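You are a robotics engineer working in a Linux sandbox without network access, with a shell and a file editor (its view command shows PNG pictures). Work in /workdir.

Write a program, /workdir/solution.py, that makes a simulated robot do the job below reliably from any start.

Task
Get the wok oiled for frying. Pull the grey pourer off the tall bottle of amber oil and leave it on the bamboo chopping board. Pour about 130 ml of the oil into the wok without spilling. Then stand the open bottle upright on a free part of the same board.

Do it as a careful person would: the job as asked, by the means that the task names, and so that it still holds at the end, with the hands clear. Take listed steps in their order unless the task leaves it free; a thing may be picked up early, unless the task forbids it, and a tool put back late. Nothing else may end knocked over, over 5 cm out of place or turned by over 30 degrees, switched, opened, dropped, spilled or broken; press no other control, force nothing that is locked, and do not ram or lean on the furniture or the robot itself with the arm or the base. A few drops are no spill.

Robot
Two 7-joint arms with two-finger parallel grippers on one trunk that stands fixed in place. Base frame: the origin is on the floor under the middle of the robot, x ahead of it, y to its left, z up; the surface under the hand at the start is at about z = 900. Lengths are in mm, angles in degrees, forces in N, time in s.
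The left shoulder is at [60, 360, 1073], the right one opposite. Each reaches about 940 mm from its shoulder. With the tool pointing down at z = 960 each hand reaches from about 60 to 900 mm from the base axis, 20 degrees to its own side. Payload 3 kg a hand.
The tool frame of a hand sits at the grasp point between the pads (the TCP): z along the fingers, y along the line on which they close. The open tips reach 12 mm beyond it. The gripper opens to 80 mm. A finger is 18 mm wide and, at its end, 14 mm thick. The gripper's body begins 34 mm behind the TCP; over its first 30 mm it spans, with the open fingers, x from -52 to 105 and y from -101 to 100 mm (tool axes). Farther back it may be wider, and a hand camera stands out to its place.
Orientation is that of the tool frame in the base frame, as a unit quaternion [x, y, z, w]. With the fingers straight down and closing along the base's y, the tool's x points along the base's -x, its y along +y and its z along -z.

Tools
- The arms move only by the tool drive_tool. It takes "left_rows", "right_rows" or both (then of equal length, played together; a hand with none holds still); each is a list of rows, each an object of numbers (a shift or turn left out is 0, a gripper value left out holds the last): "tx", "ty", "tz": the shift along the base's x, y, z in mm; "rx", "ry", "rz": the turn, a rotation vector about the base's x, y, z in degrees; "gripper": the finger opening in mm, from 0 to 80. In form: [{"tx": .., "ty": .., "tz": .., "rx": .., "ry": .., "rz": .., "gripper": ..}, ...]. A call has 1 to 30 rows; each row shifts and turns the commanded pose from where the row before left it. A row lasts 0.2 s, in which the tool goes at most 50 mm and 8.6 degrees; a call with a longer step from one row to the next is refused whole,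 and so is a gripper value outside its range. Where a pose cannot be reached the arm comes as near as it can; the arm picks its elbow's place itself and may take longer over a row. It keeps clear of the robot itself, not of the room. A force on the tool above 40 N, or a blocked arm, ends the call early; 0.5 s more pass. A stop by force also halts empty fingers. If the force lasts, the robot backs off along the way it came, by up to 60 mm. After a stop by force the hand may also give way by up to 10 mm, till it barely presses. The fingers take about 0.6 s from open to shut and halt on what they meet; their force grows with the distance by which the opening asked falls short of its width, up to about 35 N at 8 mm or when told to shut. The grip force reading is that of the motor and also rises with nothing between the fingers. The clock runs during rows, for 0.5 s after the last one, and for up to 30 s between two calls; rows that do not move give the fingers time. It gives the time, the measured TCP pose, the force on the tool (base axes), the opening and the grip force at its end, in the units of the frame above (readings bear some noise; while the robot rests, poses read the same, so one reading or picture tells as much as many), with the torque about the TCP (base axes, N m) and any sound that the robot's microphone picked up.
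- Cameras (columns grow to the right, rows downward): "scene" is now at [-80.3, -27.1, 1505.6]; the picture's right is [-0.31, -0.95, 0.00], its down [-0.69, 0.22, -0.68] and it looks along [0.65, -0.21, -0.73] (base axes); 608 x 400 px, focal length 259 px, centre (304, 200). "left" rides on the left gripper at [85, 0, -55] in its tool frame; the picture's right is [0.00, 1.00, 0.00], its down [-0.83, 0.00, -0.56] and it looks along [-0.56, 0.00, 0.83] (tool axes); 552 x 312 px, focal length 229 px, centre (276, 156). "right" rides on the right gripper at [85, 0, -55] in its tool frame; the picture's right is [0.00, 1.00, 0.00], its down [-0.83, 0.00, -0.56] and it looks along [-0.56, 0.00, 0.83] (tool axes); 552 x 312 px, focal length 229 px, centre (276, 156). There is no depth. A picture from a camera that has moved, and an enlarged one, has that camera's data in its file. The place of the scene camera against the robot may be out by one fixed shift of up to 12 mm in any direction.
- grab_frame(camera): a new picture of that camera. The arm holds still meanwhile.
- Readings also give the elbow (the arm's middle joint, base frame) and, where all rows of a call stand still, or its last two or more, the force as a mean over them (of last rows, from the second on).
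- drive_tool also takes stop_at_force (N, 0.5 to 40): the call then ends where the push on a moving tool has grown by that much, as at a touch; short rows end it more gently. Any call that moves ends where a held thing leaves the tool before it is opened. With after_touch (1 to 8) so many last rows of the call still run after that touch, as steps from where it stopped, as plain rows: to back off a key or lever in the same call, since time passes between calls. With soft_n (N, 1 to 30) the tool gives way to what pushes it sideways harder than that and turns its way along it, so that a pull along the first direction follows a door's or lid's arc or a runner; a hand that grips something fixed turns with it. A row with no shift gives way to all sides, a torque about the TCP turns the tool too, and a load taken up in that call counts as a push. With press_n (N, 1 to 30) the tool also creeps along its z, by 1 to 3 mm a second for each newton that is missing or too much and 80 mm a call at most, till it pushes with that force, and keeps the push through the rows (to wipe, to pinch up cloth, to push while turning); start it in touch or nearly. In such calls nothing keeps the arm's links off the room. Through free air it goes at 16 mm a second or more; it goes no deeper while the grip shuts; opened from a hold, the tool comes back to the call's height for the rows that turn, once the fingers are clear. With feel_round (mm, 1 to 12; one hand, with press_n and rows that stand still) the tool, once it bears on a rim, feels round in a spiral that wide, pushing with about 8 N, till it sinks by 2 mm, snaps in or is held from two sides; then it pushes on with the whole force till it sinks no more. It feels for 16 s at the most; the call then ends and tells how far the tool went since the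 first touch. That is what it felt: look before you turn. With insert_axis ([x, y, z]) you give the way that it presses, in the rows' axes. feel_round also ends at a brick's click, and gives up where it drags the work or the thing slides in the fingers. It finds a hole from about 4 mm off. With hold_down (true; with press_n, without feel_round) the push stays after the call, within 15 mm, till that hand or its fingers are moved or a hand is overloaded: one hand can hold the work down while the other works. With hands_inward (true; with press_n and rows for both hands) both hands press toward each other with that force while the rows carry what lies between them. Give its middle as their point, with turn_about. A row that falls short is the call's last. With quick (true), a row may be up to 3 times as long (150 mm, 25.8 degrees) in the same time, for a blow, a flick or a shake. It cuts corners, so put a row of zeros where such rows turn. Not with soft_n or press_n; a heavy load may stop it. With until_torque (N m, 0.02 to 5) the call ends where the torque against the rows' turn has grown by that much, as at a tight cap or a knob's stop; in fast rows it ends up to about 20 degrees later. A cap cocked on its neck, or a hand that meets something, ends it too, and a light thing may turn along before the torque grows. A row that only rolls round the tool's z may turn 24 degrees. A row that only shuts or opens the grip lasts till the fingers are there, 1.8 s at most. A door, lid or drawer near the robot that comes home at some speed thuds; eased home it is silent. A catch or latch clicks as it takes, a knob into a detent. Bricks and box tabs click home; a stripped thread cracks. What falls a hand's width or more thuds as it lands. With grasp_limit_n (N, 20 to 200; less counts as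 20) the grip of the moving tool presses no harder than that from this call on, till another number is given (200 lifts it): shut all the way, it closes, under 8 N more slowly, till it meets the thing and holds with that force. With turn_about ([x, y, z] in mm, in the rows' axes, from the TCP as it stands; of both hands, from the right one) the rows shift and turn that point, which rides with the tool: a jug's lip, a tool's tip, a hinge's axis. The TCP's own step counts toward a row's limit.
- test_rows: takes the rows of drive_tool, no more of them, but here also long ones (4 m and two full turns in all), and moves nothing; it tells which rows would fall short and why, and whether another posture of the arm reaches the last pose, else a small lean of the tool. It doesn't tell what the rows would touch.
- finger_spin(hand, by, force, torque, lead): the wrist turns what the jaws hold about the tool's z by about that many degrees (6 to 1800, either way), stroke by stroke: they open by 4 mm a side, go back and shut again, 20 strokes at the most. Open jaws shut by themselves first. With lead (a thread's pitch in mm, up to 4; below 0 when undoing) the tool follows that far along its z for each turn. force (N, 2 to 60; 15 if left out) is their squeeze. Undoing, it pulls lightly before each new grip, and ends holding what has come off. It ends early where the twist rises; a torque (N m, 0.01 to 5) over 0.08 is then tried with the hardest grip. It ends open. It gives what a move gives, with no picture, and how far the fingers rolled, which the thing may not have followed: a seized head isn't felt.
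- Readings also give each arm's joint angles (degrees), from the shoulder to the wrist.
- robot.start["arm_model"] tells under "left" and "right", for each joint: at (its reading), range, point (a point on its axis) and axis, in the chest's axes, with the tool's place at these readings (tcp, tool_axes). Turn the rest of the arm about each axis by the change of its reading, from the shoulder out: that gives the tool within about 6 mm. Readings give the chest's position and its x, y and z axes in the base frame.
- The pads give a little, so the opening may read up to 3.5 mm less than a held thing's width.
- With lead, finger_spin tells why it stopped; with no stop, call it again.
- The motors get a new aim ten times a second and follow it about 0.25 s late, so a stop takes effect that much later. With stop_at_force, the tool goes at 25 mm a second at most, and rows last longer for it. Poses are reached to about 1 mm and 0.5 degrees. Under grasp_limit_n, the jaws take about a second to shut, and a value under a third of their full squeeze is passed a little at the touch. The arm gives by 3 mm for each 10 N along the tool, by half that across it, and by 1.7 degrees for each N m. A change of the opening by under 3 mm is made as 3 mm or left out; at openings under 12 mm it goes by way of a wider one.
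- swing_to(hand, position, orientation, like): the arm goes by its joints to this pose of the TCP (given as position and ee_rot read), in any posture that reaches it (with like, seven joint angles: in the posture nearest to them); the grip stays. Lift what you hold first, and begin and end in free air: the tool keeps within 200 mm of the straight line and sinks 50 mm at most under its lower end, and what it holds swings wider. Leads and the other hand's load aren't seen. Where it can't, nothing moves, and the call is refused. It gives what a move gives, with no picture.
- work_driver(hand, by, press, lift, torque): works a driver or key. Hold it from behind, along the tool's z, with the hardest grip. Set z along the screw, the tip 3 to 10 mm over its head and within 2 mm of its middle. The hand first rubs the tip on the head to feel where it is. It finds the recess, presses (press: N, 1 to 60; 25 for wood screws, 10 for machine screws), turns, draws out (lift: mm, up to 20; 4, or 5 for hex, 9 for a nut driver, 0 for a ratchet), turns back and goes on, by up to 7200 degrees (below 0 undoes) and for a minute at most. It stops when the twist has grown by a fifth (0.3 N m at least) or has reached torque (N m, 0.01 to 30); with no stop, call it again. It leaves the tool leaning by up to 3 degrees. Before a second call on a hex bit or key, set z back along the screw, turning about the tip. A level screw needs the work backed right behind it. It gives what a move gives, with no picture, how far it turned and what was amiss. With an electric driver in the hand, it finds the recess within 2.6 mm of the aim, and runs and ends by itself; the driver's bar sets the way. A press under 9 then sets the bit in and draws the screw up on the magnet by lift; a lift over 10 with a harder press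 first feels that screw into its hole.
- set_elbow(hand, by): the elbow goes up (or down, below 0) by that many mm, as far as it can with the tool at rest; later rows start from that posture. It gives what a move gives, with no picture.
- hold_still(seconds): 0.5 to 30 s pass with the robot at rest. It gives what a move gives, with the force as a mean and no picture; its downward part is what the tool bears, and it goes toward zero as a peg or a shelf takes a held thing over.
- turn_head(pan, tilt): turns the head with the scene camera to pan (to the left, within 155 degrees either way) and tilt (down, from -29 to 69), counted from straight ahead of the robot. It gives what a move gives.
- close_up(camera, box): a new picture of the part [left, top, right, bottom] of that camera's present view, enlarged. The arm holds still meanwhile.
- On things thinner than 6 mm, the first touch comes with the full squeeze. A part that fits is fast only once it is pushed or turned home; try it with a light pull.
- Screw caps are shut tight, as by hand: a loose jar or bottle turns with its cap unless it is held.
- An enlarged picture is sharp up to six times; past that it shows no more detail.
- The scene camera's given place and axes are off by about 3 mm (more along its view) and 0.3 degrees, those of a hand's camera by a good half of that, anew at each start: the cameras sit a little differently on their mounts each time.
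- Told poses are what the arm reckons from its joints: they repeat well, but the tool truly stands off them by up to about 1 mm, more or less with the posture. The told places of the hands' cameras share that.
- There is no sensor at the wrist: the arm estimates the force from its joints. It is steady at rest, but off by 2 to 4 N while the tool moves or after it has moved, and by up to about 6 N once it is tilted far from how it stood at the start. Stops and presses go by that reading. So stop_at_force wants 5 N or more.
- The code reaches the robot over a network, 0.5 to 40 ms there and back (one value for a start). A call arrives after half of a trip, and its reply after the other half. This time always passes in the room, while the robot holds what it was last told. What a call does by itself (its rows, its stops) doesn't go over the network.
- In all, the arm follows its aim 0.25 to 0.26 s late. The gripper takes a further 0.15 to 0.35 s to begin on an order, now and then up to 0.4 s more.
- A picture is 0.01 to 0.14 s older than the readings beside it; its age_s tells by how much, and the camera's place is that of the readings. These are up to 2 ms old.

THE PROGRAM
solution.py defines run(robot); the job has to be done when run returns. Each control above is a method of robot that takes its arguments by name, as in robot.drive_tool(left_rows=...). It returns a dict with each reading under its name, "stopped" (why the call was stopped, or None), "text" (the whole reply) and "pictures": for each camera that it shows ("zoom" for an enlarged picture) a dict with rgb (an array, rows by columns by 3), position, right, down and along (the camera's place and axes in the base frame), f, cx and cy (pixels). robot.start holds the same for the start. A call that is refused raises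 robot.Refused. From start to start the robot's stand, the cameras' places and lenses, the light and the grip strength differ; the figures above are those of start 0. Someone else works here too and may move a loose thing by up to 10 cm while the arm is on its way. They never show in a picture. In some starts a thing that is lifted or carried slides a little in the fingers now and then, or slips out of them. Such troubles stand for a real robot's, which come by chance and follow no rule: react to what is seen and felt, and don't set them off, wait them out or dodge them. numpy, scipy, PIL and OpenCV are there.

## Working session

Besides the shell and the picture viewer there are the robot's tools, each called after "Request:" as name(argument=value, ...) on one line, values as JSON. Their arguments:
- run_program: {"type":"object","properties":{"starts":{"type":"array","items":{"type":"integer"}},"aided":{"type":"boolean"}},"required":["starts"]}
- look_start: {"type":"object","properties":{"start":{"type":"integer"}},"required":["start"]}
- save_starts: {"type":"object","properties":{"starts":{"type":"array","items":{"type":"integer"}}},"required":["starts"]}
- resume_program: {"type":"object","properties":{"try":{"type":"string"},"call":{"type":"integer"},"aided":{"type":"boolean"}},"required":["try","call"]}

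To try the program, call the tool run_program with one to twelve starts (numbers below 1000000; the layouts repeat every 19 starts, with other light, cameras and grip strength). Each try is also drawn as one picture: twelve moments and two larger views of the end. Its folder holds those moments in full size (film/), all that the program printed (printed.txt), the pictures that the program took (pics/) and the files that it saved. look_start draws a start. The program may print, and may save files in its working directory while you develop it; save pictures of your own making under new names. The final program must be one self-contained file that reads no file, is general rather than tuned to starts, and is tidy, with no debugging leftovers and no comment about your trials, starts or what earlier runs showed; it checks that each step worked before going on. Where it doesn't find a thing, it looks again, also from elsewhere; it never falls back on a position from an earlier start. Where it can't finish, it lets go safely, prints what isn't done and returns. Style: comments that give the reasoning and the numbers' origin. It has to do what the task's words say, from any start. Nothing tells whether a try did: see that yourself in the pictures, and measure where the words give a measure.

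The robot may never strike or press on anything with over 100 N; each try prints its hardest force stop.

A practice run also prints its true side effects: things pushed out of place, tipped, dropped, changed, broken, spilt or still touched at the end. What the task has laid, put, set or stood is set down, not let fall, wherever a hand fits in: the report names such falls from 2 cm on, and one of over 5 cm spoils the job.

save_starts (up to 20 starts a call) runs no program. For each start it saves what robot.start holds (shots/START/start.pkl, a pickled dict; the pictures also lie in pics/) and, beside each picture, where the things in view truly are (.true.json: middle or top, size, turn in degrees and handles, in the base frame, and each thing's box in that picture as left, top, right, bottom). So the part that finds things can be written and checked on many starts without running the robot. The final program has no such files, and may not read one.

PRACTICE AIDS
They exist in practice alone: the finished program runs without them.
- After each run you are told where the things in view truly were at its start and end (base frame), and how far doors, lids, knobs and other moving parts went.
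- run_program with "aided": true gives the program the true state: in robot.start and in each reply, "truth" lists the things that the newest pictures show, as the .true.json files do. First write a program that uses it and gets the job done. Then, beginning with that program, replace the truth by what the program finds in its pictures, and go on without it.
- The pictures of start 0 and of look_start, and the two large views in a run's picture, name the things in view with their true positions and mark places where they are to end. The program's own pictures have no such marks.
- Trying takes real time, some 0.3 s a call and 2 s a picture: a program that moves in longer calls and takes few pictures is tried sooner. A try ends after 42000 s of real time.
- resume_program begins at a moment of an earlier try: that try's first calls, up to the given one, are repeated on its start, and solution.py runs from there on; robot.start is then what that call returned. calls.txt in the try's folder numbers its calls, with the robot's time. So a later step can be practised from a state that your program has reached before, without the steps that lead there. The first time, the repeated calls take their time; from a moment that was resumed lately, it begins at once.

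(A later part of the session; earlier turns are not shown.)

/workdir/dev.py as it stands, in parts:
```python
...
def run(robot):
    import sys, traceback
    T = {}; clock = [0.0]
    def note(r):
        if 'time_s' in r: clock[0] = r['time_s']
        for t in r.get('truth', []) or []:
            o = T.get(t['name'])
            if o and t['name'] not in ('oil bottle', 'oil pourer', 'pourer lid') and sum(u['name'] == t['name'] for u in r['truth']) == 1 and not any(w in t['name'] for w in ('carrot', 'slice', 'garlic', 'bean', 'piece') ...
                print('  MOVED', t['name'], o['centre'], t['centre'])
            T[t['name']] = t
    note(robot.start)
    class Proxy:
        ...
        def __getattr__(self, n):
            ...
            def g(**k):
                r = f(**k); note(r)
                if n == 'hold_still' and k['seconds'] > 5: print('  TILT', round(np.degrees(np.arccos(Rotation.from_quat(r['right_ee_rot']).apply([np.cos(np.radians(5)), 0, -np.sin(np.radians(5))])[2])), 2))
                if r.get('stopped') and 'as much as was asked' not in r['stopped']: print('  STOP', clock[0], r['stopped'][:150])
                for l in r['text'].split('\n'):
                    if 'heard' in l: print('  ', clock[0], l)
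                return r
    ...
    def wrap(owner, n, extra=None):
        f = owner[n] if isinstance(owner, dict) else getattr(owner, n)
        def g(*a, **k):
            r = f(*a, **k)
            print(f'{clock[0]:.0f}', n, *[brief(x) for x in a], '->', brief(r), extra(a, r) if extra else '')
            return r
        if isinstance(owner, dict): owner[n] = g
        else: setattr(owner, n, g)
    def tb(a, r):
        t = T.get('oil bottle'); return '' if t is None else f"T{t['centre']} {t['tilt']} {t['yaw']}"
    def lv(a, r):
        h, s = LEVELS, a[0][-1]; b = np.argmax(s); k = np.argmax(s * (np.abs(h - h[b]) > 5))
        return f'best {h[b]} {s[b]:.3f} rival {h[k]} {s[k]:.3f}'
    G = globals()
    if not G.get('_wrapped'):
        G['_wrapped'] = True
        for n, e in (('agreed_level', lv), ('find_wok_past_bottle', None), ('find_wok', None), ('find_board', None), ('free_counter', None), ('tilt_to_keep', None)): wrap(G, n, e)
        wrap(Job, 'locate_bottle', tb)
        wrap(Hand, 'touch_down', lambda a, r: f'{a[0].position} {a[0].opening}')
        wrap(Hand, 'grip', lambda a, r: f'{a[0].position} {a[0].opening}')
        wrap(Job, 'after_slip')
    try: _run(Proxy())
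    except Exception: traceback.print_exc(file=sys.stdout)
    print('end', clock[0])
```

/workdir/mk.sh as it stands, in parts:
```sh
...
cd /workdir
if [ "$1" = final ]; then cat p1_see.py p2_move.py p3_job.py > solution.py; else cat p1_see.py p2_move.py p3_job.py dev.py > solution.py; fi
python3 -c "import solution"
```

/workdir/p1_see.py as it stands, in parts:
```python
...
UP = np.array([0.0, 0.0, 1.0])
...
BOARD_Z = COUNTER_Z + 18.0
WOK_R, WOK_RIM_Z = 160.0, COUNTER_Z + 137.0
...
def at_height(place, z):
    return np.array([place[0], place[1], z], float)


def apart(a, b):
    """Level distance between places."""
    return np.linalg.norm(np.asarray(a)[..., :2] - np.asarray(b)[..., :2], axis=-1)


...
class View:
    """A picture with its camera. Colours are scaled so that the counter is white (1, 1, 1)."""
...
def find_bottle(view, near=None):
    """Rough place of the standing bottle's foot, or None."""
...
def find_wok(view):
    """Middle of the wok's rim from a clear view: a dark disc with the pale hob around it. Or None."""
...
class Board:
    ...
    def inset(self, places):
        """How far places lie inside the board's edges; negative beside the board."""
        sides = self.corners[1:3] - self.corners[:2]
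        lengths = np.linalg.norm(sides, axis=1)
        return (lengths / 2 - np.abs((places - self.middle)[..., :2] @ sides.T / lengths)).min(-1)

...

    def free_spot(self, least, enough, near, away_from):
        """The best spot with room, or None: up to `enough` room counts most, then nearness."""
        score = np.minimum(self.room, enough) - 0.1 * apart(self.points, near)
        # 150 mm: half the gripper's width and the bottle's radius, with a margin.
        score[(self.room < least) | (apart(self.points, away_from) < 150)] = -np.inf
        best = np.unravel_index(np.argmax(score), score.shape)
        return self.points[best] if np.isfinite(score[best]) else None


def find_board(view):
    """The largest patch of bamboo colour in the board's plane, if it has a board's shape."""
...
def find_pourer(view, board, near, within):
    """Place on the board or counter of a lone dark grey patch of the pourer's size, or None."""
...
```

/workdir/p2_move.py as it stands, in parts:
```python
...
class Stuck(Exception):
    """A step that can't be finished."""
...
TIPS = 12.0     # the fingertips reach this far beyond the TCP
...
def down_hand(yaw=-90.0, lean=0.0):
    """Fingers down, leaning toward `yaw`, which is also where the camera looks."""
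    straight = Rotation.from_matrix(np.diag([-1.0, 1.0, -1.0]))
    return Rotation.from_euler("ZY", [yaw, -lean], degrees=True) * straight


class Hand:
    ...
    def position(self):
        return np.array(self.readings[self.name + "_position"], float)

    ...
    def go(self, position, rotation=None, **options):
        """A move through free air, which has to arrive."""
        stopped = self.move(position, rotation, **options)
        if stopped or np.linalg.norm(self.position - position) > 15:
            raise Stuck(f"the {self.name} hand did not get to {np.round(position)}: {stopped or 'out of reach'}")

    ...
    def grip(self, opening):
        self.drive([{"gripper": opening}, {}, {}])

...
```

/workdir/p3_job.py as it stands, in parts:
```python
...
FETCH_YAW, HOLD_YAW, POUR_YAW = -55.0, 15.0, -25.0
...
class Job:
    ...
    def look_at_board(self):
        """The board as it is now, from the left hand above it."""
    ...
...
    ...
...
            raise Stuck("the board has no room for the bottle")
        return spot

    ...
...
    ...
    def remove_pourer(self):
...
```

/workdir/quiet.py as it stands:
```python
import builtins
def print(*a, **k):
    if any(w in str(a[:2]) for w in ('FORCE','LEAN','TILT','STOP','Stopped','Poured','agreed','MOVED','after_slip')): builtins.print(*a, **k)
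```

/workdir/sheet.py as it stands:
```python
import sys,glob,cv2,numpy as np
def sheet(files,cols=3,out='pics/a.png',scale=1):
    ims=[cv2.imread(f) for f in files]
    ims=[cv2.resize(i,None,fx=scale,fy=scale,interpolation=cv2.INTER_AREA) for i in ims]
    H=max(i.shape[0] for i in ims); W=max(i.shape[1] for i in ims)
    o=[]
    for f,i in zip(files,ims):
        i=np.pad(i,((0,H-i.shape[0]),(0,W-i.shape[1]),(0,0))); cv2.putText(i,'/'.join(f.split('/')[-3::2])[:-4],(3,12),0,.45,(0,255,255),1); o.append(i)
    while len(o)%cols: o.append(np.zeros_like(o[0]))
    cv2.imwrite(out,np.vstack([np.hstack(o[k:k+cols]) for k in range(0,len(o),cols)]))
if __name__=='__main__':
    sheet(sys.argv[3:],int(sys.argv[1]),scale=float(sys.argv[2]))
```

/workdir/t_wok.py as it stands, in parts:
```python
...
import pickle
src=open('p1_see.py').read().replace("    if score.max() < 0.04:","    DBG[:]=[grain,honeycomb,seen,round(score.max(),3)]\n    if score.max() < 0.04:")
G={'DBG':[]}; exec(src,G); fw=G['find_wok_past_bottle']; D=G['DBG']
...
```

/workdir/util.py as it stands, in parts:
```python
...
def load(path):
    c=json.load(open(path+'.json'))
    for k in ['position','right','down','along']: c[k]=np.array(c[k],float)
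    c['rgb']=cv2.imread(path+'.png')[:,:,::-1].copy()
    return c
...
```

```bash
        """Bring the open hand before the bottle, looking anew at each stage: it may have been moved."""
        stage = first_stage
        for _ in range(12):
            back, height, leeway = APPROACH[stage]
            last = stage == len(APPROACH) - 1
            hand.go(self.foot - back * heading(yaw) + height * UP, level_hand(yaw))
            foot = self.locate_bottle(hand, last)
            steady = foot is not None and np.linalg.norm(foot - self.foot) <= leeway
            if last and not steady:     # rise before going sideways: the fingers are beside the glass
                hand.go(hand.position - 40 * heading(yaw) + 110 * UP)
            if foot is None and stage == first_stage:
                foot = search("the bottle", lambda v: find_bottle(v, self.foot), self.head_views())
            if foot is not None:
                self.foot = foot
            if steady and last:
                return
            stage = stage + 1 if steady else max(first_stage, stage - 1)
        raise Stuck("I can't line the hand up with the bottle")

    def read_oil(self):
        """Oil in the free-standing bottle, in ml, or None. The right hand ends lined up before it."""
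        self.line_up(self.right, HOLD_YAW, 1)
        profiles = []
        # From 30 degrees above or more, plain counter lies behind the glass instead of the hob.
        for offset in ([30, 200, 250], [0, 170, 195], [-30, 200, 215], [50, 200, 170], [70, 170, 230]):
            self.left.go(self.foot + offset, down_hand(lean=30))
            view = self.left.zoom(self.left.look(), self.foot + 62 * UP, 72)
            profiles.append(level_profile(view, self.foot))
            level = agreed_level(profiles)
            if level is not None:
                return oil_ml(level)
        return None

    def rest_left(self):
        """Out of the right hand's way."""
        self.left.go(at_height(self.station + [0, 330, 0], OVER_BOTTLE_Z), down_hand())

    # ------------------------------------------------------------ handling the bottle

    def take_bottle(self, hand, yaw, first_stage):
        for _ in range(TRIES):
            self.line_up(hand, yaw, first_stage)
            if hand.move(self.foot + GRIP_H * UP, step=12) is None:
                hand.grip(0)
                if hand.holds_bottle():
                    return
            self.release_bottle(hand, yaw)
        raise Stuck("I can't grip the bottle")

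    def release_bottle(self, hand, yaw):
        hand.grip(80)
        hand.move(hand.position - APPROACH[-1][0] * heading(yaw) + 3 * UP, step=15)

    def carry(self, hand, yaw, waypoints):
        """Move the held bottle along. If it slips out: get clear of it and return False."""
        for position in waypoints:
            stopped = hand.move(position, level_hand(yaw), step=22)
            if not hand.holds_bottle():
                self.after_slip(hand)
                return False
            if stopped:
                raise Stuck(f"the {hand.name} hand was stopped with the bottle: {stopped}")
        return True

    def after_slip(self, hand):
        """The fingers have shut over the bottle or on its neck; it is expected to stand under them."""
        fingers = hand.rotation.apply(UP)
        yaw = np.degrees(np.arctan2(fingers[1], fingers[0]))
        self.foot = at_height(hand.position, self.board.surface_z(hand.position))
        self.release_bottle(hand, yaw)
        hand.go(at_height(hand.position - 50 * heading(yaw), max(hand.position[2], self.foot[2] + 220)))

    def stand_bottle(self, hand, yaw, spot):
        """Set the held bottle down on `spot` and let go; False if it slipped out on the way."""
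        height = max(hand.position[2], CARRY_Z)
        # The bottle may have slid down in the fingers, so the feeling starts 25 mm early.
        way = [at_height(hand.position, height), at_height(spot, height), spot + (GRIP_H + 25) * UP]
        if not self.carry(hand, yaw, [p for p in way if np.linalg.norm(p - hand.position) > 5]):
            return False
        touched = hand.touch_down(spot[2] + GRIP_H - 20)
        if not hand.holds_bottle():
            self.after_slip(hand)
            return False
        if not touched:
            raise Stuck("the bottle finds no footing")
        self.foot = at_height(hand.position, spot[2])
        self.release_bottle(hand, yaw)
        return True

    def shift_bottle(self, hand, yaw, first_stage, spot):
        """Take the standing bottle and stand it on `spot`."""
        for _ in range(TRIES):
            self.take_bottle(hand, yaw, first_stage)
            if self.stand_bottle(hand, yaw, spot):
                return
            first_stage = min(first_stage, 1)
        raise Stuck("the bottle keeps slipping")

    def fetch_bottle(self):
        """The left hand brings the bottle to the station, and the right hand comes up to it."""
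        back, height, _ = APPROACH[0]
        self.left.swing(self.foot - back * heading(FETCH_YAW) + height * UP, level_hand(FETCH_YAW), LEFT_LEVEL)
        self.shift_bottle(self.left, FETCH_YAW, 0, self.station)
        # Up and to the left: straight back, the wrist would come too near its shoulder.
        self.left.go(self.foot - 70 * heading(FETCH_YAW) + 200 * UP)
        self.left.go(self.foot + [70, 230, 360], level_hand(-40))
        self.left.swing(self.foot + [0, 280, 330], down_hand(), LEFT_DOWN)
        self.right.swing(self.foot - 130 * heading(HOLD_YAW) + 320 * UP, level_hand(HOLD_YAW), RIGHT_LEVEL)

    def bottle_spot(self, away_from):
        """The board's near right part, which the right hand reaches without passing over the carrots."""
        spot = self.board.free_spot(45, 70, self.board.middle + [-110, -170, 0], away_from)
        if spot is None:
            raise Stuck("the board has no room for the bottle")
        return spot

    # ------------------------------------------------------------ the pourer

    def pull_pourer(self):
        """The right hand holds the bottle on the counter; the left pinches the disc and pulls."""
        tips = MOUTH_H + 2.5    # under this the fingers would pinch the neck too; the disc ends 4 mm higher
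        for attempt in range(5):
            ring = find_ring(self.right.look(), self.right.position + (RING_TOP - GRIP_H) * UP, 25.0)
            if ring is None:
                raise Stuck("I can't see the neck of the held bottle")
            mouth = ring + (MOUTH_H - RING_TOP) * unit(ring - self.right.position)
            grasp = at_height(mouth, self.foot[2] + tips + TIPS)
            self.left.go(at_height(grasp, OVER_BOTTLE_Z), down_hand())
            self.left.grip(56)
            self.left.go(grasp + 30 * UP, step=20)
            if self.left.move(grasp, step=5, stop_at_force=8) is None:
                self.left.grip(0)
                if self.left.spans(POURER_R):
                    # A push fit comes off under 25 N; more means that the neck is pinched too.
                    jammed = self.left.move(grasp + 20 * UP, step=2, stop_at_force=33)
                    if self.left.spans(POURER_R) and not jammed:
                        return
                    tips += 1.5 if self.left.spans(POURER_R) else -1.0
                elif attempt and not self.left.holds_pourer():
                    return      # nothing is left on the mouth: it came off and fell
                else:
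                    tips -= 2.0
            self.left.grip(56)
            self.left.go(at_height(self.left.position, OVER_BOTTLE_Z), step=20)
        raise Stuck("the pourer does not come off")

    def lay_pourer(self, spot, way):
        """Set the held pourer down on `spot` and let go; False if it slipped out on the way."""
        for position in way + [spot + (TIPS + 16) * UP]:
            stopped = self.left.move(position) if self.left.holds_pourer() else None
            if stopped and self.left.holds_pourer():
                raise Stuck(f"the left hand was stopped with the pourer: {stopped}")
        touched = self.left.holds_pourer() and self.left.touch_down(spot[2] - 12)
        self.pourer = at_height(self.left.position, spot[2])
        if not self.left.holds_pourer():
            return False
        if not touched:
            raise Stuck("the pourer finds no footing")
        self.left.grip(self.left.opening + 16)      # just enough, so as not to sweep things aside
        self.left.go(self.pourer + 60 * UP, step=20)
        return True

    def hover_over_pourer(self):
        """Look straight down on the place where the pourer is expected; the picture, if it is there."""
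        self.left.go(at_height(self.left.position, max(self.left.position[2], BOARD_Z + 60)))
        self.left.go(self.pourer + 130 * UP, down_hand())
        view = self.left.look()
        found = find_pourer(view, self.board, self.pourer, 60)
        if found is None:
            return None
        self.pourer = found
        return view

    def pourer_is_on_board(self):
        view = self.hover_over_pourer()
        around = np.array([at_height(self.pourer + 27 * heading(a), BOARD_Z) for a in range(0, 360, 10)])
        return view is not None and bare_share(view, around) > 0.75

    def seek_pourer(self):
        """Find the fallen pourer, within 250 mm of where it was lost. Returns a close picture of it."""
        lost = self.pourer
        for shift in ([0, 60], [0, 220], [90, -60], [-60, -60], [120, 120]):
            x, y = np.clip(lost[:2] + shift, [420, 20], [720, 620])     # within reach, clear of the right hand
            self.left.go(at_height(self.left.position, OVER_BOTTLE_Z))
            self.left.go(np.array([x, y, OVER_BOTTLE_Z]), down_hand())
            found = find_pourer(self.left.look(), self.board, lost, 250)
            if found is not None:
                self.pourer = found
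                self.left.go(at_height(found, COUNTER_Z + 200))
                view = self.hover_over_pourer()
                if view is not None:
                    return view
        raise Stuck("I can't find the fallen pourer")

    def pick_up_pourer(self):
        """Pinch it from above, turned so that the fingertips come down on bare surface."""
        view = self.seek_pourer()

        def bare(yaw):      # open by 48 mm, the tips lie 24 to 38 mm from the middle and are 18 mm wide
            tips = np.array([self.pourer + r * heading(yaw + 90) + w * heading(yaw)
                             for r in (-38, -31, -24, 24, 31, 38) for w in (-9, 0, 9)])
            tips[:, 2] = self.board.surface_z(tips)
            return bare_share(view, tips) - np.mean(tips[:, 2] > self.pourer[2]) - abs(yaw + 90) / 1000

        yaw = max((-90, -60, -120, -30, -150, 0), key=bare)
        self.left.grip(48)
        self.left.go(self.pourer + 55 * UP, down_hand(yaw))
        if self.left.touch_down(self.pourer[2] + TIPS + 3):
            self.left.go(self.left.position + 3 * UP)
        self.left.grip(0)

    def remove_pourer(self):
        self.full_ml = self.read_oil()
        if self.full_ml is None:
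            raise Stuck("I can't see the oil level")
        self.look_at_board()
        self.take_bottle(self.right, HOLD_YAW, 2)
        self.pull_pourer()
        self.todo.remove("pull the pourer off")
        # Clear of the neck, then past the right hand, which reaches 100 mm to the bottle's left.
        way = [self.left.position + [0, 0, 15], self.left.position + [0, 190, 15]]
        for _ in range(TRIES):
            # The near part of the board makes a short, low carry that passes over nothing.
            spot = self.board.free_spot(32, 45, self.station + [100, 250, 0], self.bottle_spot(self.station + 1e3))
            if spot is None:
                raise Stuck("the board has no room for the pourer")
            if self.lay_pourer(spot, way) and self.pourer_is_on_board():
                self.todo.remove("leave the pourer on the board")
                self.rest_left()
                return
            self.left.grip(56)
            self.left.go(at_height(self.left.position, OVER_BOTTLE_Z))
            if apart(self.right.position, self.station) < 100:
                self.rest_left()
                self.bring_to_wok()     # makes room
            self.look_at_board()
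            self.pick_up_pourer()
            way = [at_height(self.left.position, BOARD_Z + 60), at_height(spot, BOARD_Z + 60)]
        raise Stuck("the pourer does not stay on the board")

    # ------------------------------------------------------------ pouring

    def bring_to_wok(self):
        """Carry the bottle to the wok's left side, checking on the way where the wok is now."""
        back = 0.0
        for _ in range(2 * TRIES):
            if not self.right.holds_bottle():
                self.take_bottle(self.right, HOLD_YAW, 1)
            if self.right.position[2] < POUR_Z - 10:
                if not self.carry(self.right, HOLD_YAW, [at_height(self.right.position, POUR_Z)]):
                    continue
            # The mouth lies 121 mm from the grip and the oil leaves it in a short arc.
            place = at_height(self.wok + 135 * heading(POUR_YAW + 90), POUR_Z)
            if not self.carry(self.right, POUR_YAW, [place - back * heading(POUR_YAW)]):
                continue
            wok = find_wok_past_bottle(self.right.look(), self.wok)
            if wok is None:
                back = (back + 40.0) % 160
            elif back or apart(wok, self.wok) > 25:
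                self.wok, back = wok, 0.0
            else:
                return
        raise Stuck("I can't bring the bottle beside the wok")

    def tip_bottle(self, tilt):
        """Roll the wrist till the bottle is `tilt` from upright, wait for the oil, and roll back."""
        place, upright = self.right.position, level_hand(POUR_YAW)
        dip = np.radians(DIP)       # the roll axis is not quite level
        roll = np.degrees(np.arccos((np.cos(np.radians(tilt)) - np.sin(dip) ** 2) / np.cos(dip) ** 2))
        try:
            for angle, rate in ((roll - 20, 6.0), (roll - 2, 2.0), (roll, 1.0)):    # slower as the oil nears the neck
                self.right.go(place, upright * Rotation.from_euler("z", angle, degrees=True), turn=rate)
            self.right.wait(POUR_S)
        finally:
            self.right.go(place, upright, turn=8.0)

    def pour(self):
        ml = self.full_ml
        goal = aim = ml - WANTED_ML
        for _ in range(TRIES):
            tilt = tilt_to_keep(aim, ml)
            self.bring_to_wok()
            self.tip_bottle(tilt)
            self.stand_bottle(self.right, HOLD_YAW, self.station)
            ml = self.read_oil()
            if ml is None:
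                raise Stuck("I can't see how much was poured")
            print(f"About {self.full_ml - ml:.0f} ml of oil are in the wok.")
            if ml < goal + 0.1 * WANTED_ML:
                self.todo.remove("pour the oil")
                return
            aim -= min(ml - goal, 20) / 2   # tilt further, but not by the whole shortfall: too much can't be undone
            self.rest_left()
        raise Stuck("too little oil comes out")

    def shelve_bottle(self):
        self.look_at_board()
        self.shift_bottle(self.right, HOLD_YAW, 2, self.bottle_spot(self.pourer))
        standing = self.locate_bottle(self.right, True)
        self.right.go(self.right.position - 50 * heading(HOLD_YAW) + 150 * UP)
        if standing is None or standing[2] < BOARD_Z - 6:
            raise Stuck("the bottle is not standing on the board")
        self.todo.remove("stand the bottle on the board")

    # ------------------------------------------------------------ giving up

    def let_go(self, hand, yaw):
        """Put down what the hand holds, on the spot where the bottle last stood or beside it, and rise."""
        hand.wait(0.5)
        if hand.holds_bottle():
            if apart(hand.position, self.foot) < 10 and hand.position[2] < self.foot[2] + GRIP_H + 5:
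                self.release_bottle(hand, yaw)
            else:
                self.stand_bottle(hand, yaw, self.foot)
        elif hand is self.left and hand.holds_pourer() and "pull the pourer off" not in self.todo:
            spot = self.station + [0, 200, 0]
            self.lay_pourer(spot, [at_height(hand.position, OVER_BOTTLE_Z), at_height(spot, OVER_BOTTLE_Z)])
        hand.grip(80)
        hand.move(at_height(hand.position, max(hand.position[2], OVER_BOTTLE_Z)))


def run(robot):
    job = Job(robot)
    try:
        job.survey()
        job.fetch_bottle()
        job.remove_pourer()
        job.pour()
        job.shelve_bottle()
    except (Stuck, robot.Refused) as trouble:
        print(f"Stopped: {trouble}. Not done: {', '.join(job.todo)}.")
        for hand, yaw in ((job.left, FETCH_YAW), (job.right, HOLD_YAW)):
            try:
                job.let_go(hand, yaw)
            except (Stuck, robot.Refused) as further:
                print(f"The {hand.name} hand can't let go safely and stays as it is: {further}.")
E
./mk.sh final && python3 -m pyflakes solution.py; cat t_see.py | head -40
```

```text
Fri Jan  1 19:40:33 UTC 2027
import pickle,json,glob,time,sys
from p1_see import *
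np.set_printoptions(precision=1,suppress=True,linewidth=200)
def truth(s):
    T={}
    for c in ['scene','left','right']:
        for t in json.load(open(f'shots/{s}/pics/000_{c}.true.json'))['things']: T[t['name']]=np.array(t['centre'])
    return T
def e(a,b): return None if a is None else (a[:2]-b[:2]).round().astype(int).tolist()
if __name__=='__main__':
  for s in range(19):
    d=pickle.load(open(f'shots/{s}/start.pkl','rb')); T=truth(s); V={c:View(p) for c,p in d['pictures'].items()}
    t=time.time(); bo=[e(find_bottle(V[c],900),T['oil bottle']) for c in ['scene','left','right']]; t=time.time()-t
    wk=[e(find_wok(V[c],900),T['wok']+[70,33,0]) for c in ['scene','right']]
    B=[find_board(V[c],900) for c in ['scene','left']]
    bd=T['bamboo chopping board']
    print(s,'bottle',bo,round(t,1),'wok',wk,'board',[b and e(b.middle,bd) for b in B],[b and e(b.free_spots(45,70,bd+[-120,-200,0])[0],bd) for b in B],'st',[e(free_counter(V[c],900,bd+[-235,-200,0]),bd) for c in ['scene','left']])
python3.13: No module named pyflakes
```

```bash
cd /workdir && python3 - <<'E'
def edit(f,pairs):
    s=open(f).read()
    for a,b in pairs:
        assert s.count(a)==1,(a,s.count(a)); s=s.replace(a,b)
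    open(f,'w').write(s)
edit('p1_see.py',[('''    def free_spot(self, least, enough, near, away_from):''','''    def free_spot(self, least, enough, near, away_from, by):'''),
('''        # 150 mm: half the gripper's width and the bottle's radius, with a margin.
        score[(self.room < least) | (apart(self.points, away_from) < 150)] = -np.inf''','''        score[(self.room < least) | (apart(self.points, away_from) < by)] = -np.inf''')])
edit('p3_job.py',[('''    def bottle_spot(self, away_from):
        """The board's near right part, which the right hand reaches without passing over the carrots."""
        spot = self.board.free_spot(45, 70, self.board.middle + [-110, -170, 0], away_from)
        if spot is None:
            raise Stuck("the board has no room for the bottle")
        return spot

''',''),
('''        self.shift_bottle(self.right, HOLD_YAW, 2, self.bottle_spot(self.pourer))
''','''        # The near right part of the board: the hand's body stays off the carrots and the pourer.
        spot = self.board.free_spot(45, 70, self.board.middle + [-110, -170, 0], self.pourer, 100)
        if spot is None:
            raise Stuck("the board has no room for the bottle")
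        self.shift_bottle(self.right, HOLD_YAW, 2, spot)
'''),
("self.station + [100, 250, 0], self.bottle_spot(self.station + 1e3))","self.station + [100, 250, 0], self.station, 220)"),
("for position in way + [spot + (TIPS + 16) * UP]:","for position in way + [spot + 60 * UP, spot + (TIPS + 16) * UP]:"),
("self.left.grip(self.left.opening + 16)      # just","self.left.grip(max(44.0, self.left.opening + 10))   # just"),
("way = [at_height(self.left.position, BOARD_Z + 60), at_height(spot, BOARD_Z + 60)]","way = [at_height(self.left.position, BOARD_Z + 60)]"),
("x, y = np.clip(lost[:2] + shift, [420, 20], [720, 620])     # within reach, clear of the right hand",
 "# Within reach, and clear of the right hand.\n            x, y = np.clip(lost[:2] + shift, [420, self.right.position[1] + 250], [720, 620])"),
('''        self.todo.remove("pull the pourer off")
''','''        self.todo.remove("pull the pourer off")

    def shelve_pourer(self):
'''),
('''        job.remove_pourer()
''','''        job.remove_pourer()
        job.shelve_pourer()
'''),
])
s=open('dev.py').read()
s=s.replace("if n == 'hold_still' and k['seconds'] > 5: print(","if n == 'hold_still' and last[0] != n and k['seconds'] > 1: print(").replace("                if r.get('stopped') and","                last[0] = n\n                if r.get('stopped') and").replace("T = {}; clock = [0.0]","T = {}; clock = [0.0]; last = ['']")
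s=s.replace("('tilt_to_keep', None))","('tilt_to_keep', None), ('find_pourer', tp))").replace("    def lv(a, r):","    def tp(a, r):\n        t = T.get('oil pourer'); return '' if t is None else f\"T{t['centre']} {t['tilt']} {t['yaw']}\"\n    def lv(a, r):")
s=s.replace("        wrap(Job, 'after_slip')","        wrap(Job, 'after_slip'); wrap(Job, 'pourer_is_on_board'); wrap(Job, 'lay_pourer')")
open('dev.py','w').write(s)
open('quiet.py','w').write('''import builtins
def print(*a, **k):
    if any(w in str(a[:2]) for w in ('TILT','STOP','Stopped','About','MOVED','after_slip','pourer','let go','heard')) or ('agreed' in str(a[:2]) and a[4] != 'None'): builtins.print(*a, **k)
''')
E
cat > drop.py <<'E'

def run(robot):
    job = Job(robot); L = job.left
    job.station = job.foot = at_height(job.right.position, 900); job.wok = np.array([510., -338, WOK_RIM_Z]); job.todo.remove("pull the pourer off")
    p0 = L.position
    L.go(p0 + [0, 0, 50]); job.look_at_board()
    for k, p in enumerate(DROPS):
        if k:
            job.pick_up_pourer(); job.todo.append("leave the pourer on the board")
        L.go(at_height(L.position, 1200)); L.go(np.array(p, float), down_hand()); L.grip(56)
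        print('DROPPED', p)
        job.shelve_pourer()
DROPS = [(487, 190, 1180), (680, 330, 1100), (560, 300, 1020)]
E
cat p1_see.py p2_move.py p3_job.py drop.py dev.py > solution.py && python3 -c "import solution" && cat > t_see.py <<'E'
import pickle,json
from p1_see import *
def truth(s):
    T={}
    for c in ['scene','left','right']:
        for t in json.load(open(f'shots/{s}/pics/000_{c}.true.json'))['things']: T[t['name']]=np.array(t['centre'])
    return T
def e(a,b): return None if a is None else (a[:2]-b[:2]).round().astype(int).tolist()
if __name__=='__main__':
  for s in range(0,19,3):
    d=pickle.load(open(f'shots/{s}/start.pkl','rb')); T=truth(s); V={c:View(p) for c,p in d['pictures'].items()}
    bo=[e(find_bottle(V[c]),T['oil bottle']) for c in ['scene','left','right']]
    wk=[e(find_wok(V[c]),T['wok']+[70,33,0]) for c in ['scene','right']]
    B=[find_board(V[c]) for c in ['scene','left']]
    bd=T['bamboo chopping board']; st=bd+[-243,-200,0]
    print(s,'bottle',bo,'wok',wk,'board',[b and e(b.middle,bd) for b in B],[b and e(b.free_spot(32,45,st+[100,250,0],st,220),bd) for b in B])
E
python3 t_see.py
```

```text
0 bottle [[21, 9], [0, -6], [-18, -9]] wok [[-10, 18], [-10, 13]] board [[4, 16], [-4, -4]] [[-132, 136], [-141, 115]]
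3 bottle [[20, -2], [-4, -2], [5, 4]] wok [[-5, 8], [-20, 23]] board [[6, 0], [-2, 0]] [[-130, 122], [-139, 116]]
6 bottle [[26, 0], [3, -4], [0, 5]] wok [[-5, 8], [-30, 28]] board [[8, -2], [-3, -3]] [[-132, 129], [-138, 120]]
9 bottle [[11, -4], [2, 2], [0, -2]] wok [[-15, 8], [-25, 18]] board [[-1, 0], [-6, 0]] [[-145, 24], [-139, 111]]
12 bottle [[26, 8], [2, -1], [5, 5]] wok [[-5, 13], [-10, 13]] board [[8, 9], [-2, 3]] [[-130, 150], [-136, 123]]
15 bottle [[18, 10], [-64, 36], [0, -1]] wok [[-5, 18], [-25, 23]] board [[3, 12], [-4, 0]] [[-135, 129], [-138, 117]]
18 bottle [[23, 10], [-4, 4], [2, 4]] wok [[-5, 18], [-5, 13]] board [[6, 16], [-7, 2]] [[-133, 131], [-142, 113]]
```

Request:
resume_program(try="013_start26", call=47, aided=true)

```text
start 26: the program ran to its end; ended at 67 s after 1 calls; force stops 0; side effects: oil bottle is still touched; oil pourer is still touched; picture: runs/016_start26/film.png
truly, at the start (base frame, mm): oil bottle middle [790.0, 0.0, 1013.0], turned -90.0 degrees; wok middle [440.0, -371.0, 1016.0], turned -148.0 degrees; bamboo chopping board middle [730.0, 310.0, 909.0], turned -90.0 degrees; pourer lid middle [790.0, -5.0, 1156.0], turned to -0.0 degrees (shut 0.0, open 75.0); bottle cap middle [830.0, -85.0, 1053.0], turned -100.0 degrees; oil pourer middle [790.0, 0.0, 1140.0], turned -90.0 degrees; dial middle [610.0, -65.0, 948.0], turned to 0.0 degrees (shut 0.0, open 355.0); wooden spatula middle [725.0, -155.0, 906.0], turned 1.0 degrees; carrot stick middle [681.0, 284.0, 932.0], turned 26.0 degrees; carrot stick middle [662.0, 287.0, 924.0], turned -5.0 degrees; carrot stick middle [677.0, 292.0, 931.0], turned 22.0 degrees; carrot stick middle [674.0, 274.0, 925.0], turned -4.0 degrees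; carrot stick middle [667.0, 306.0, 924.0], turned -15.0 degrees; carrot stick middle [672.0, 298.0, 925.0], turned -11.0 degrees; carrot stick middle [673.0, 292.0, 926.0], turned -10.0 degrees; carrot stick middle [674.0, 321.0, 931.0], turned -12.0 degrees
truly, at the end (base frame, mm): oil bottle middle [487.0, 107.0, 1014.0], turned -89.0 degrees; wok middle [440.0, -371.0, 1016.0], turned -148.0 degrees; bamboo chopping board middle [730.0, 310.0, 909.0], turned -90.0 degrees; oil pourer middle [492.0, 107.0, 1210.0], turned -81.0 degrees; dip dish middle [610.0, 25.0, 920.0], turned -90.0 degrees; dial middle [610.0, -65.0, 948.0], turned to 0.0 degrees (shut 0.0, open 355.0); kitchen timer middle [610.0, -65.0, 917.0], turned -90.0 degrees; carrot stick middle [658.0, 273.0, 929.0], turned 20.0 degrees; carrot stick middle [670.0, 263.0, 920.0], turned 2.0 degrees; carrot stick middle [672.0, 269.0, 920.0], turned -2.0 degrees; carrot stick middle [674.0, 274.0, 925.0], turned -4.0 degrees; carrot stick middle [662.0, 287.0, 924.0], turned -5.0 degrees; carrot stick middle [674.0, 280.0, 925.0], turned -6.0 degrees; carrot stick middle [647.0, 305.0, 920.0], turned -12.0 degrees; carrot stick middle [696.0, 253.0, 920.0], turned 23.0 degrees; carrot stick middle [681.0, 284.0, 932.0], turned 26.0 degrees
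truly, parts that move: pourer lid turns from 0 (shut) to 75 (open) degrees: -0 at the start, -0 to -0 on the way, -0 at the end; dial turns from 0 (shut) to 355 (open) degrees: 0 at the start, 0 to 0 on the way, 0 at the end
Traceback (most recent call last):
  File "solution.py", line 1105, in run
    try: _run(Proxy())
         ~~~~^^^^^^^^^
  File "solution.py", line 1038, in run
    L.go(p0 + [0, 0, 50]); job.look_at_board()
                           ~~~~~~~~~~~~~~~~~^^
  File "solution.py", line 678, in look_at_board
    self.board = search("the board", find_board, views())
                 ~~~~~~^^^^^^^^^^^^^^^^^^^^^^^^^^^^^^^^^^
  File "solution.py", line 625, in search
    for view in views:
                ^^^^^
  File "solution.py", line 674, in views
    self.left.go(at_height(self.board.middle + shift, OVER_BOTTLE_Z), down_hand())
                           ^^^^^^^^^^^^^^^^^
AttributeError: 'NoneType' object has no attribute 'middle'
end 66.6
```

```bash
cd /workdir && sed -i 's/self.board.free_spot(32, 45, self.station + \[100, 250, 0\], self.station, 220)/self.board.free_spot(38, 55, self.station + [100, 350, 0], self.station, 220)/; s/# The near part of the board makes a short, low carry that passes over nothing./# To the near left part of the board, the way is short and passes over nothing./' p3_job.py && sed -i 's/    L.go(p0 + \[0, 0, 50\]); job.look_at_board()/    job.board = type("B", (), dict(middle=np.array([730., 310, 918])))(); L.go(p0 + [0, 0, 50]); job.look_at_board()/' drop.py && cat p1_see.py p2_move.py p3_job.py drop.py dev.py > solution.py && python3 - <<'E'
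import json,glob,numpy as np
from PIL import Image
import solution as S
def load(f):
    d=json.load(open(f[:-4]+'.json')); d['rgb']=np.array(Image.open(f).convert('RGB')); return d
for f in ['runs/014_start26/pics/067_left.png','runs/012_start9/pics/132_left.png','runs/012_start9/pics/060_left.png']:
    v=S.View(load(f)); b=S.find_board(v); st=b.middle+[-243,-203,0]
    sp=b.free_spot(38,55,st+[100,350,0],st,220)
    print(b.middle, sp-b.middle, b.inset(sp), S.find_pourer(v,b,b.middle+[0,100,0],250))
E
```

```text
[732.  307.5 918. ] [-129.   196.5    0. ] 39.0 [715.9 501.2 918. ]
[733.5 358.5 918. ] [40.5 97.5  0. ] 129.0 [805.8 316.4 918. ]
[732.  364.5 918. ] [ -9.  175.5   0. ] 50.99988555908203 [804.9 318.  918. ]
```

Request:
resume_program(try="013_start26", call=47, aided=true)

```text
start 26: the program ran to its end; ended at 194 s after 101 calls; force stops 0; side effects: carrot stick was pushed out of place; carrot stick was pushed out of place; carrot stick was pushed out of place; carrot stick was pushed out of place; carrot plank was pushed out of place; carrot stick was pushed out of place; picture: runs/017_start26/film.png
truly, at the start (base frame, mm): oil bottle middle [790.0, 0.0, 1013.0], turned -90.0 degrees; wok middle [440.0, -371.0, 1016.0], turned -148.0 degrees; bamboo chopping board middle [730.0, 310.0, 909.0], turned -90.0 degrees; pourer lid middle [790.0, -5.0, 1156.0], turned to -0.0 degrees (shut 0.0, open 75.0); bottle cap middle [830.0, -85.0, 1053.0], turned -100.0 degrees; oil pourer middle [790.0, 0.0, 1140.0], turned -90.0 degrees; dial middle [610.0, -65.0, 948.0], turned to 0.0 degrees (shut 0.0, open 355.0); wooden spatula middle [725.0, -155.0, 906.0], turned 1.0 degrees; carrot stick middle [681.0, 284.0,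 932.0], turned 26.0 degrees; carrot stick middle [662.0, 287.0, 924.0], turned -5.0 degrees; carrot stick middle [677.0, 292.0, 931.0], turned 22.0 degrees; carrot stick middle [674.0, 274.0, 925.0], turned -4.0 degrees; carrot stick middle [667.0, 306.0, 924.0], turned -15.0 degrees; carrot stick middle [672.0, 298.0, 925.0], turned -11.0 degrees; carrot stick middle [673.0, 292.0, 926.0], turned -10.0 degrees; carrot stick middle [674.0, 321.0, 931.0], turned -12.0 degrees
truly, at the end (base frame, mm): oil bottle middle [565.0, -216.0, 1168.0], turned -129.0 degrees; wok middle [440.0, -371.0, 1016.0], turned -148.0 degrees; bamboo chopping board middle [730.0, 310.0, 909.0], turned -90.0 degrees; dip dish middle [630.0, 376.0, 939.0], turned -67.0 degrees; carrot stick middle [673.0, 274.0, 921.0], turned -3.0 degrees; carrot stick middle [670.0, 263.0, 920.0], turned 2.0 degrees; carrot stick middle [696.0, 253.0, 920.0], turned 23.0 degrees; carrot offcut middle [757.0, 402.0, 920.0], turned -69.0 degrees; carrot slice middle [632.0, 508.0, 920.0], turned -179.0 degrees; carrot slice middle [635.0, 517.0, 925.0], turned 152.0 degrees; carrot stick middle [713.0, 513.0, 925.0], turned 9.0 degrees; carrot stick middle [714.0, 525.0, 927.0], turned 16.0 degrees; onion piece middle [810.0, 262.0, 951.0], turned -165.0 degrees; onion piece middle [802.0, 244.0, 950.0], turned -88.0 degrees; carrot stick middle [713.0, 548.0, 931.0], turned 42.0 degrees; onion piece middle [803.0, 232.0, 961.0], turned -102.0 degrees
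truly, parts that move: pourer lid turns from 0 (shut) to 75 (open) degrees: -0 at the start, -0 to -0 on the way, 0 at the end; dial turns from 0 (shut) to 355 (open) degrees: 0 at the start, 0 to 0 on the way, 0 at the end
2] 11.3
  MOVED dip dish [702.0, 446.0, 941.0] [701.0, 447.0, 952.0]
  MOVED dip dish [701.0, 447.0, 952.0] [602.0, 463.0, 959.0]
  MOVED dip dish [602.0, 463.0, 959.0] [600.0, 465.0, 938.0]
140 touch_down left 906.0 -> True [620.1 433.2 957.1] 6.0
142 grip left 44.0 -> None [620.  433.2 957.2] 43.8
144 lay_pourer  [618. 432. 918.] [..] -> True 
147 find_pourer  board[732.  310.5 918. ] [620.1 433.2 918. ] 60 -> [602.1 427.3 918. ] T[425.0, 45.0, 911.0] 108 128.0
147 pourer_is_on_board  -> False 
149 grip left 56 -> None [ 619.4  433.6 1048.2] 55.8
151 find_board  -> board[732.  310.5 918. ] 
153 find_pourer  board[732.  310.5 918. ] [602.1 427.3 918. ] 250 -> [606.  429.5 918. ] T[425.0, 45.0, 911.0] 108 128.0
156 find_pourer  board[732.  310.5 918. ] [606.  429.5 918. ] 60 -> [607.3 428.6 918. ] T[425.0, 45.0, 911.0] 108 128.0
157 grip left 48 -> None [ 606.   429.7 1048.4] 47.9
163 touch_down left 933.0 -> True [607.3 428.7 938.6] 47.9
  MOVED dip dish [603.0, 463.0, 938.0] [590.0, 459.0, 938.0]
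166 grip left 0 -> None [608.  428.9 944.3] 13.1
  MOVED dip dish [590.0, 459.0, 938.0] [589.0, 458.0, 955.0]
  MOVED dip dish [589.0, 458.0, 955.0] [610.0, 381.0, 960.0]
  MOVED dip dish [610.0, 381.0, 960.0] [609.0, 382.0, 939.0]
169 touch_down left 906.0 -> True [627.6 350.4 948.1] 10.4
171 grip left 44.0 -> None [626.5 351.7 947.1] 43.5
172 lay_pourer  [627. 351. 918.] [..] -> True 
175 find_pourer  board[732.  310.5 918. ] [627.6 350.4 918. ] 60 -> [607.8 345.1 918. ] T[425.0, 45.0, 911.0] 108 128.0
175 pourer_is_on_board  -> False 
177 grip left 56 -> None [ 627.6  350.7 1048.3] 55.5
180 find_board  -> board[732.  310.5 918. ] 
182 find_pourer  board[732.  310.5 918. ] [607.8 345.1 918. ] 250 -> [612.6 348.2 918. ] T[425.0, 45.0, 911.0] 108 128.0
185 find_pourer  board[732.  310.5 918. ] [612.6 348.2 918. ] 60 -> [610.5 346.2 918. ] T[425.0, 45.0, 911.0] 108 128.0
186 grip left 48 -> None [ 612.   347.8 1048.2] 47.5
192 touch_down left 933.0 -> True [610.1 346.2 939. ] 47.5
  MOVED dip dish [610.0, 381.0, 938.0] [630.0, 376.0, 939.0]
194 grip left 0 -> None [611.5 346.3 944.9] 13.2
Traceback (most recent call last):
  File "solution.py", line 1105, in run
    try: _run(Proxy())
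         ~~~~^^^^^^^^^
  File "solution.py", line 1044, in run
    job.shelve_pourer()
    ~~~~~~~~~~~~~~~~~^^
  File "solution.py", line 930, in shelve_pourer
    raise Stuck("the pourer does not stay on the board")
<run_path>.Stuck: the pourer does not stay on the board
end 194.2
```

```bash
cd /workdir && grep -v "MOVED" runs/017_start26/printed.txt | head -24 | cut -c1-170; P=runs/017_start26/pics; ls $P/*left.png | head -8; python3 sheet.py 2 1.3 $(ls $P/*left.png | sed -n 2,7p)
```

```text
70 find_board  -> board[732. 345. 918.] 
   74.3 heard: thud, thud
74 grip left 56 -> None [ 487.1  190.6 1180.1] 56.4
DROPPED (487, 190, 1180)
74 lay_pourer  [711. 492. 918.] [..] -> False 
76 grip left 56 -> None [ 487.1  190.6 1180.2] 56.4
84 find_wok_past_bottle  [ 510. -338. 1037.] -> [ 505. -320. 1037.] 
86 find_board  -> board[732.8 307.  918. ] 
89 find_pourer  board[732.8 307.  918. ] [487.1 190.6 918. ] 250 -> [607.2  63.8 900. ] T[425.0, 45.0, 911.0] 108 128.0
93 find_pourer  board[732.8 307.  918. ] [607.2  63.8 900. ] 60 -> [611.5  68.7 900. ] T[425.0, 45.0, 911.0] 108 128.0
94 grip left 48 -> None [ 607.1   63.7 1029.9] 48.4
101 touch_down left 915.0 -> True [612.2  68.6 930.9] 48.4
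103 grip left 0 -> None [612.7  66.3 939.5] 6.0
109 touch_down left 906.0 -> True [714.3 492.4 964.5] 4.6
111 grip left 44.0 -> None [713.9 492.5 963.7] 43.6
112 lay_pourer  [711. 492. 918.] [..] -> True 
116 find_pourer  board[732.8 307.  918. ] [714.3 492.4 918. ] 60 -> None T[425.0, 45.0, 911.0] 108 128.0
116 pourer_is_on_board  -> False 
117 grip left 56 -> None [ 714.3  492.9 1048.7] 55.5
120 find_board  -> board[732.  310.5 918. ] 
122 find_pourer  board[732.  310.5 918. ] [714.3 492.4 918. ] 250 -> [716.8 414.9 918. ] T[425.0, 45.0, 911.0] 108 128.0
126 find_pourer  board[732.  310.5 918. ] [716.8 414.9 918. ] 60 -> [719.4 415.3 918. ] T[425.0, 45.0, 911.0] 108 128.0
127 grip left 48 -> None [ 716.8  415.2 1047.8] 47.6
133 touch_down left 933.0 -> True [718.9 414.6 942.2] 47.6
runs/017_start26/pics/063_left.png
runs/017_start26/pics/076_left.png
runs/017_start26/pics/079_left.png
runs/017_start26/pics/084_left.png
runs/017_start26/pics/102_left.png
runs/017_start26/pics/106_left.png
runs/017_start26/pics/110_left.png
runs/017_start26/pics/114_left.png
```

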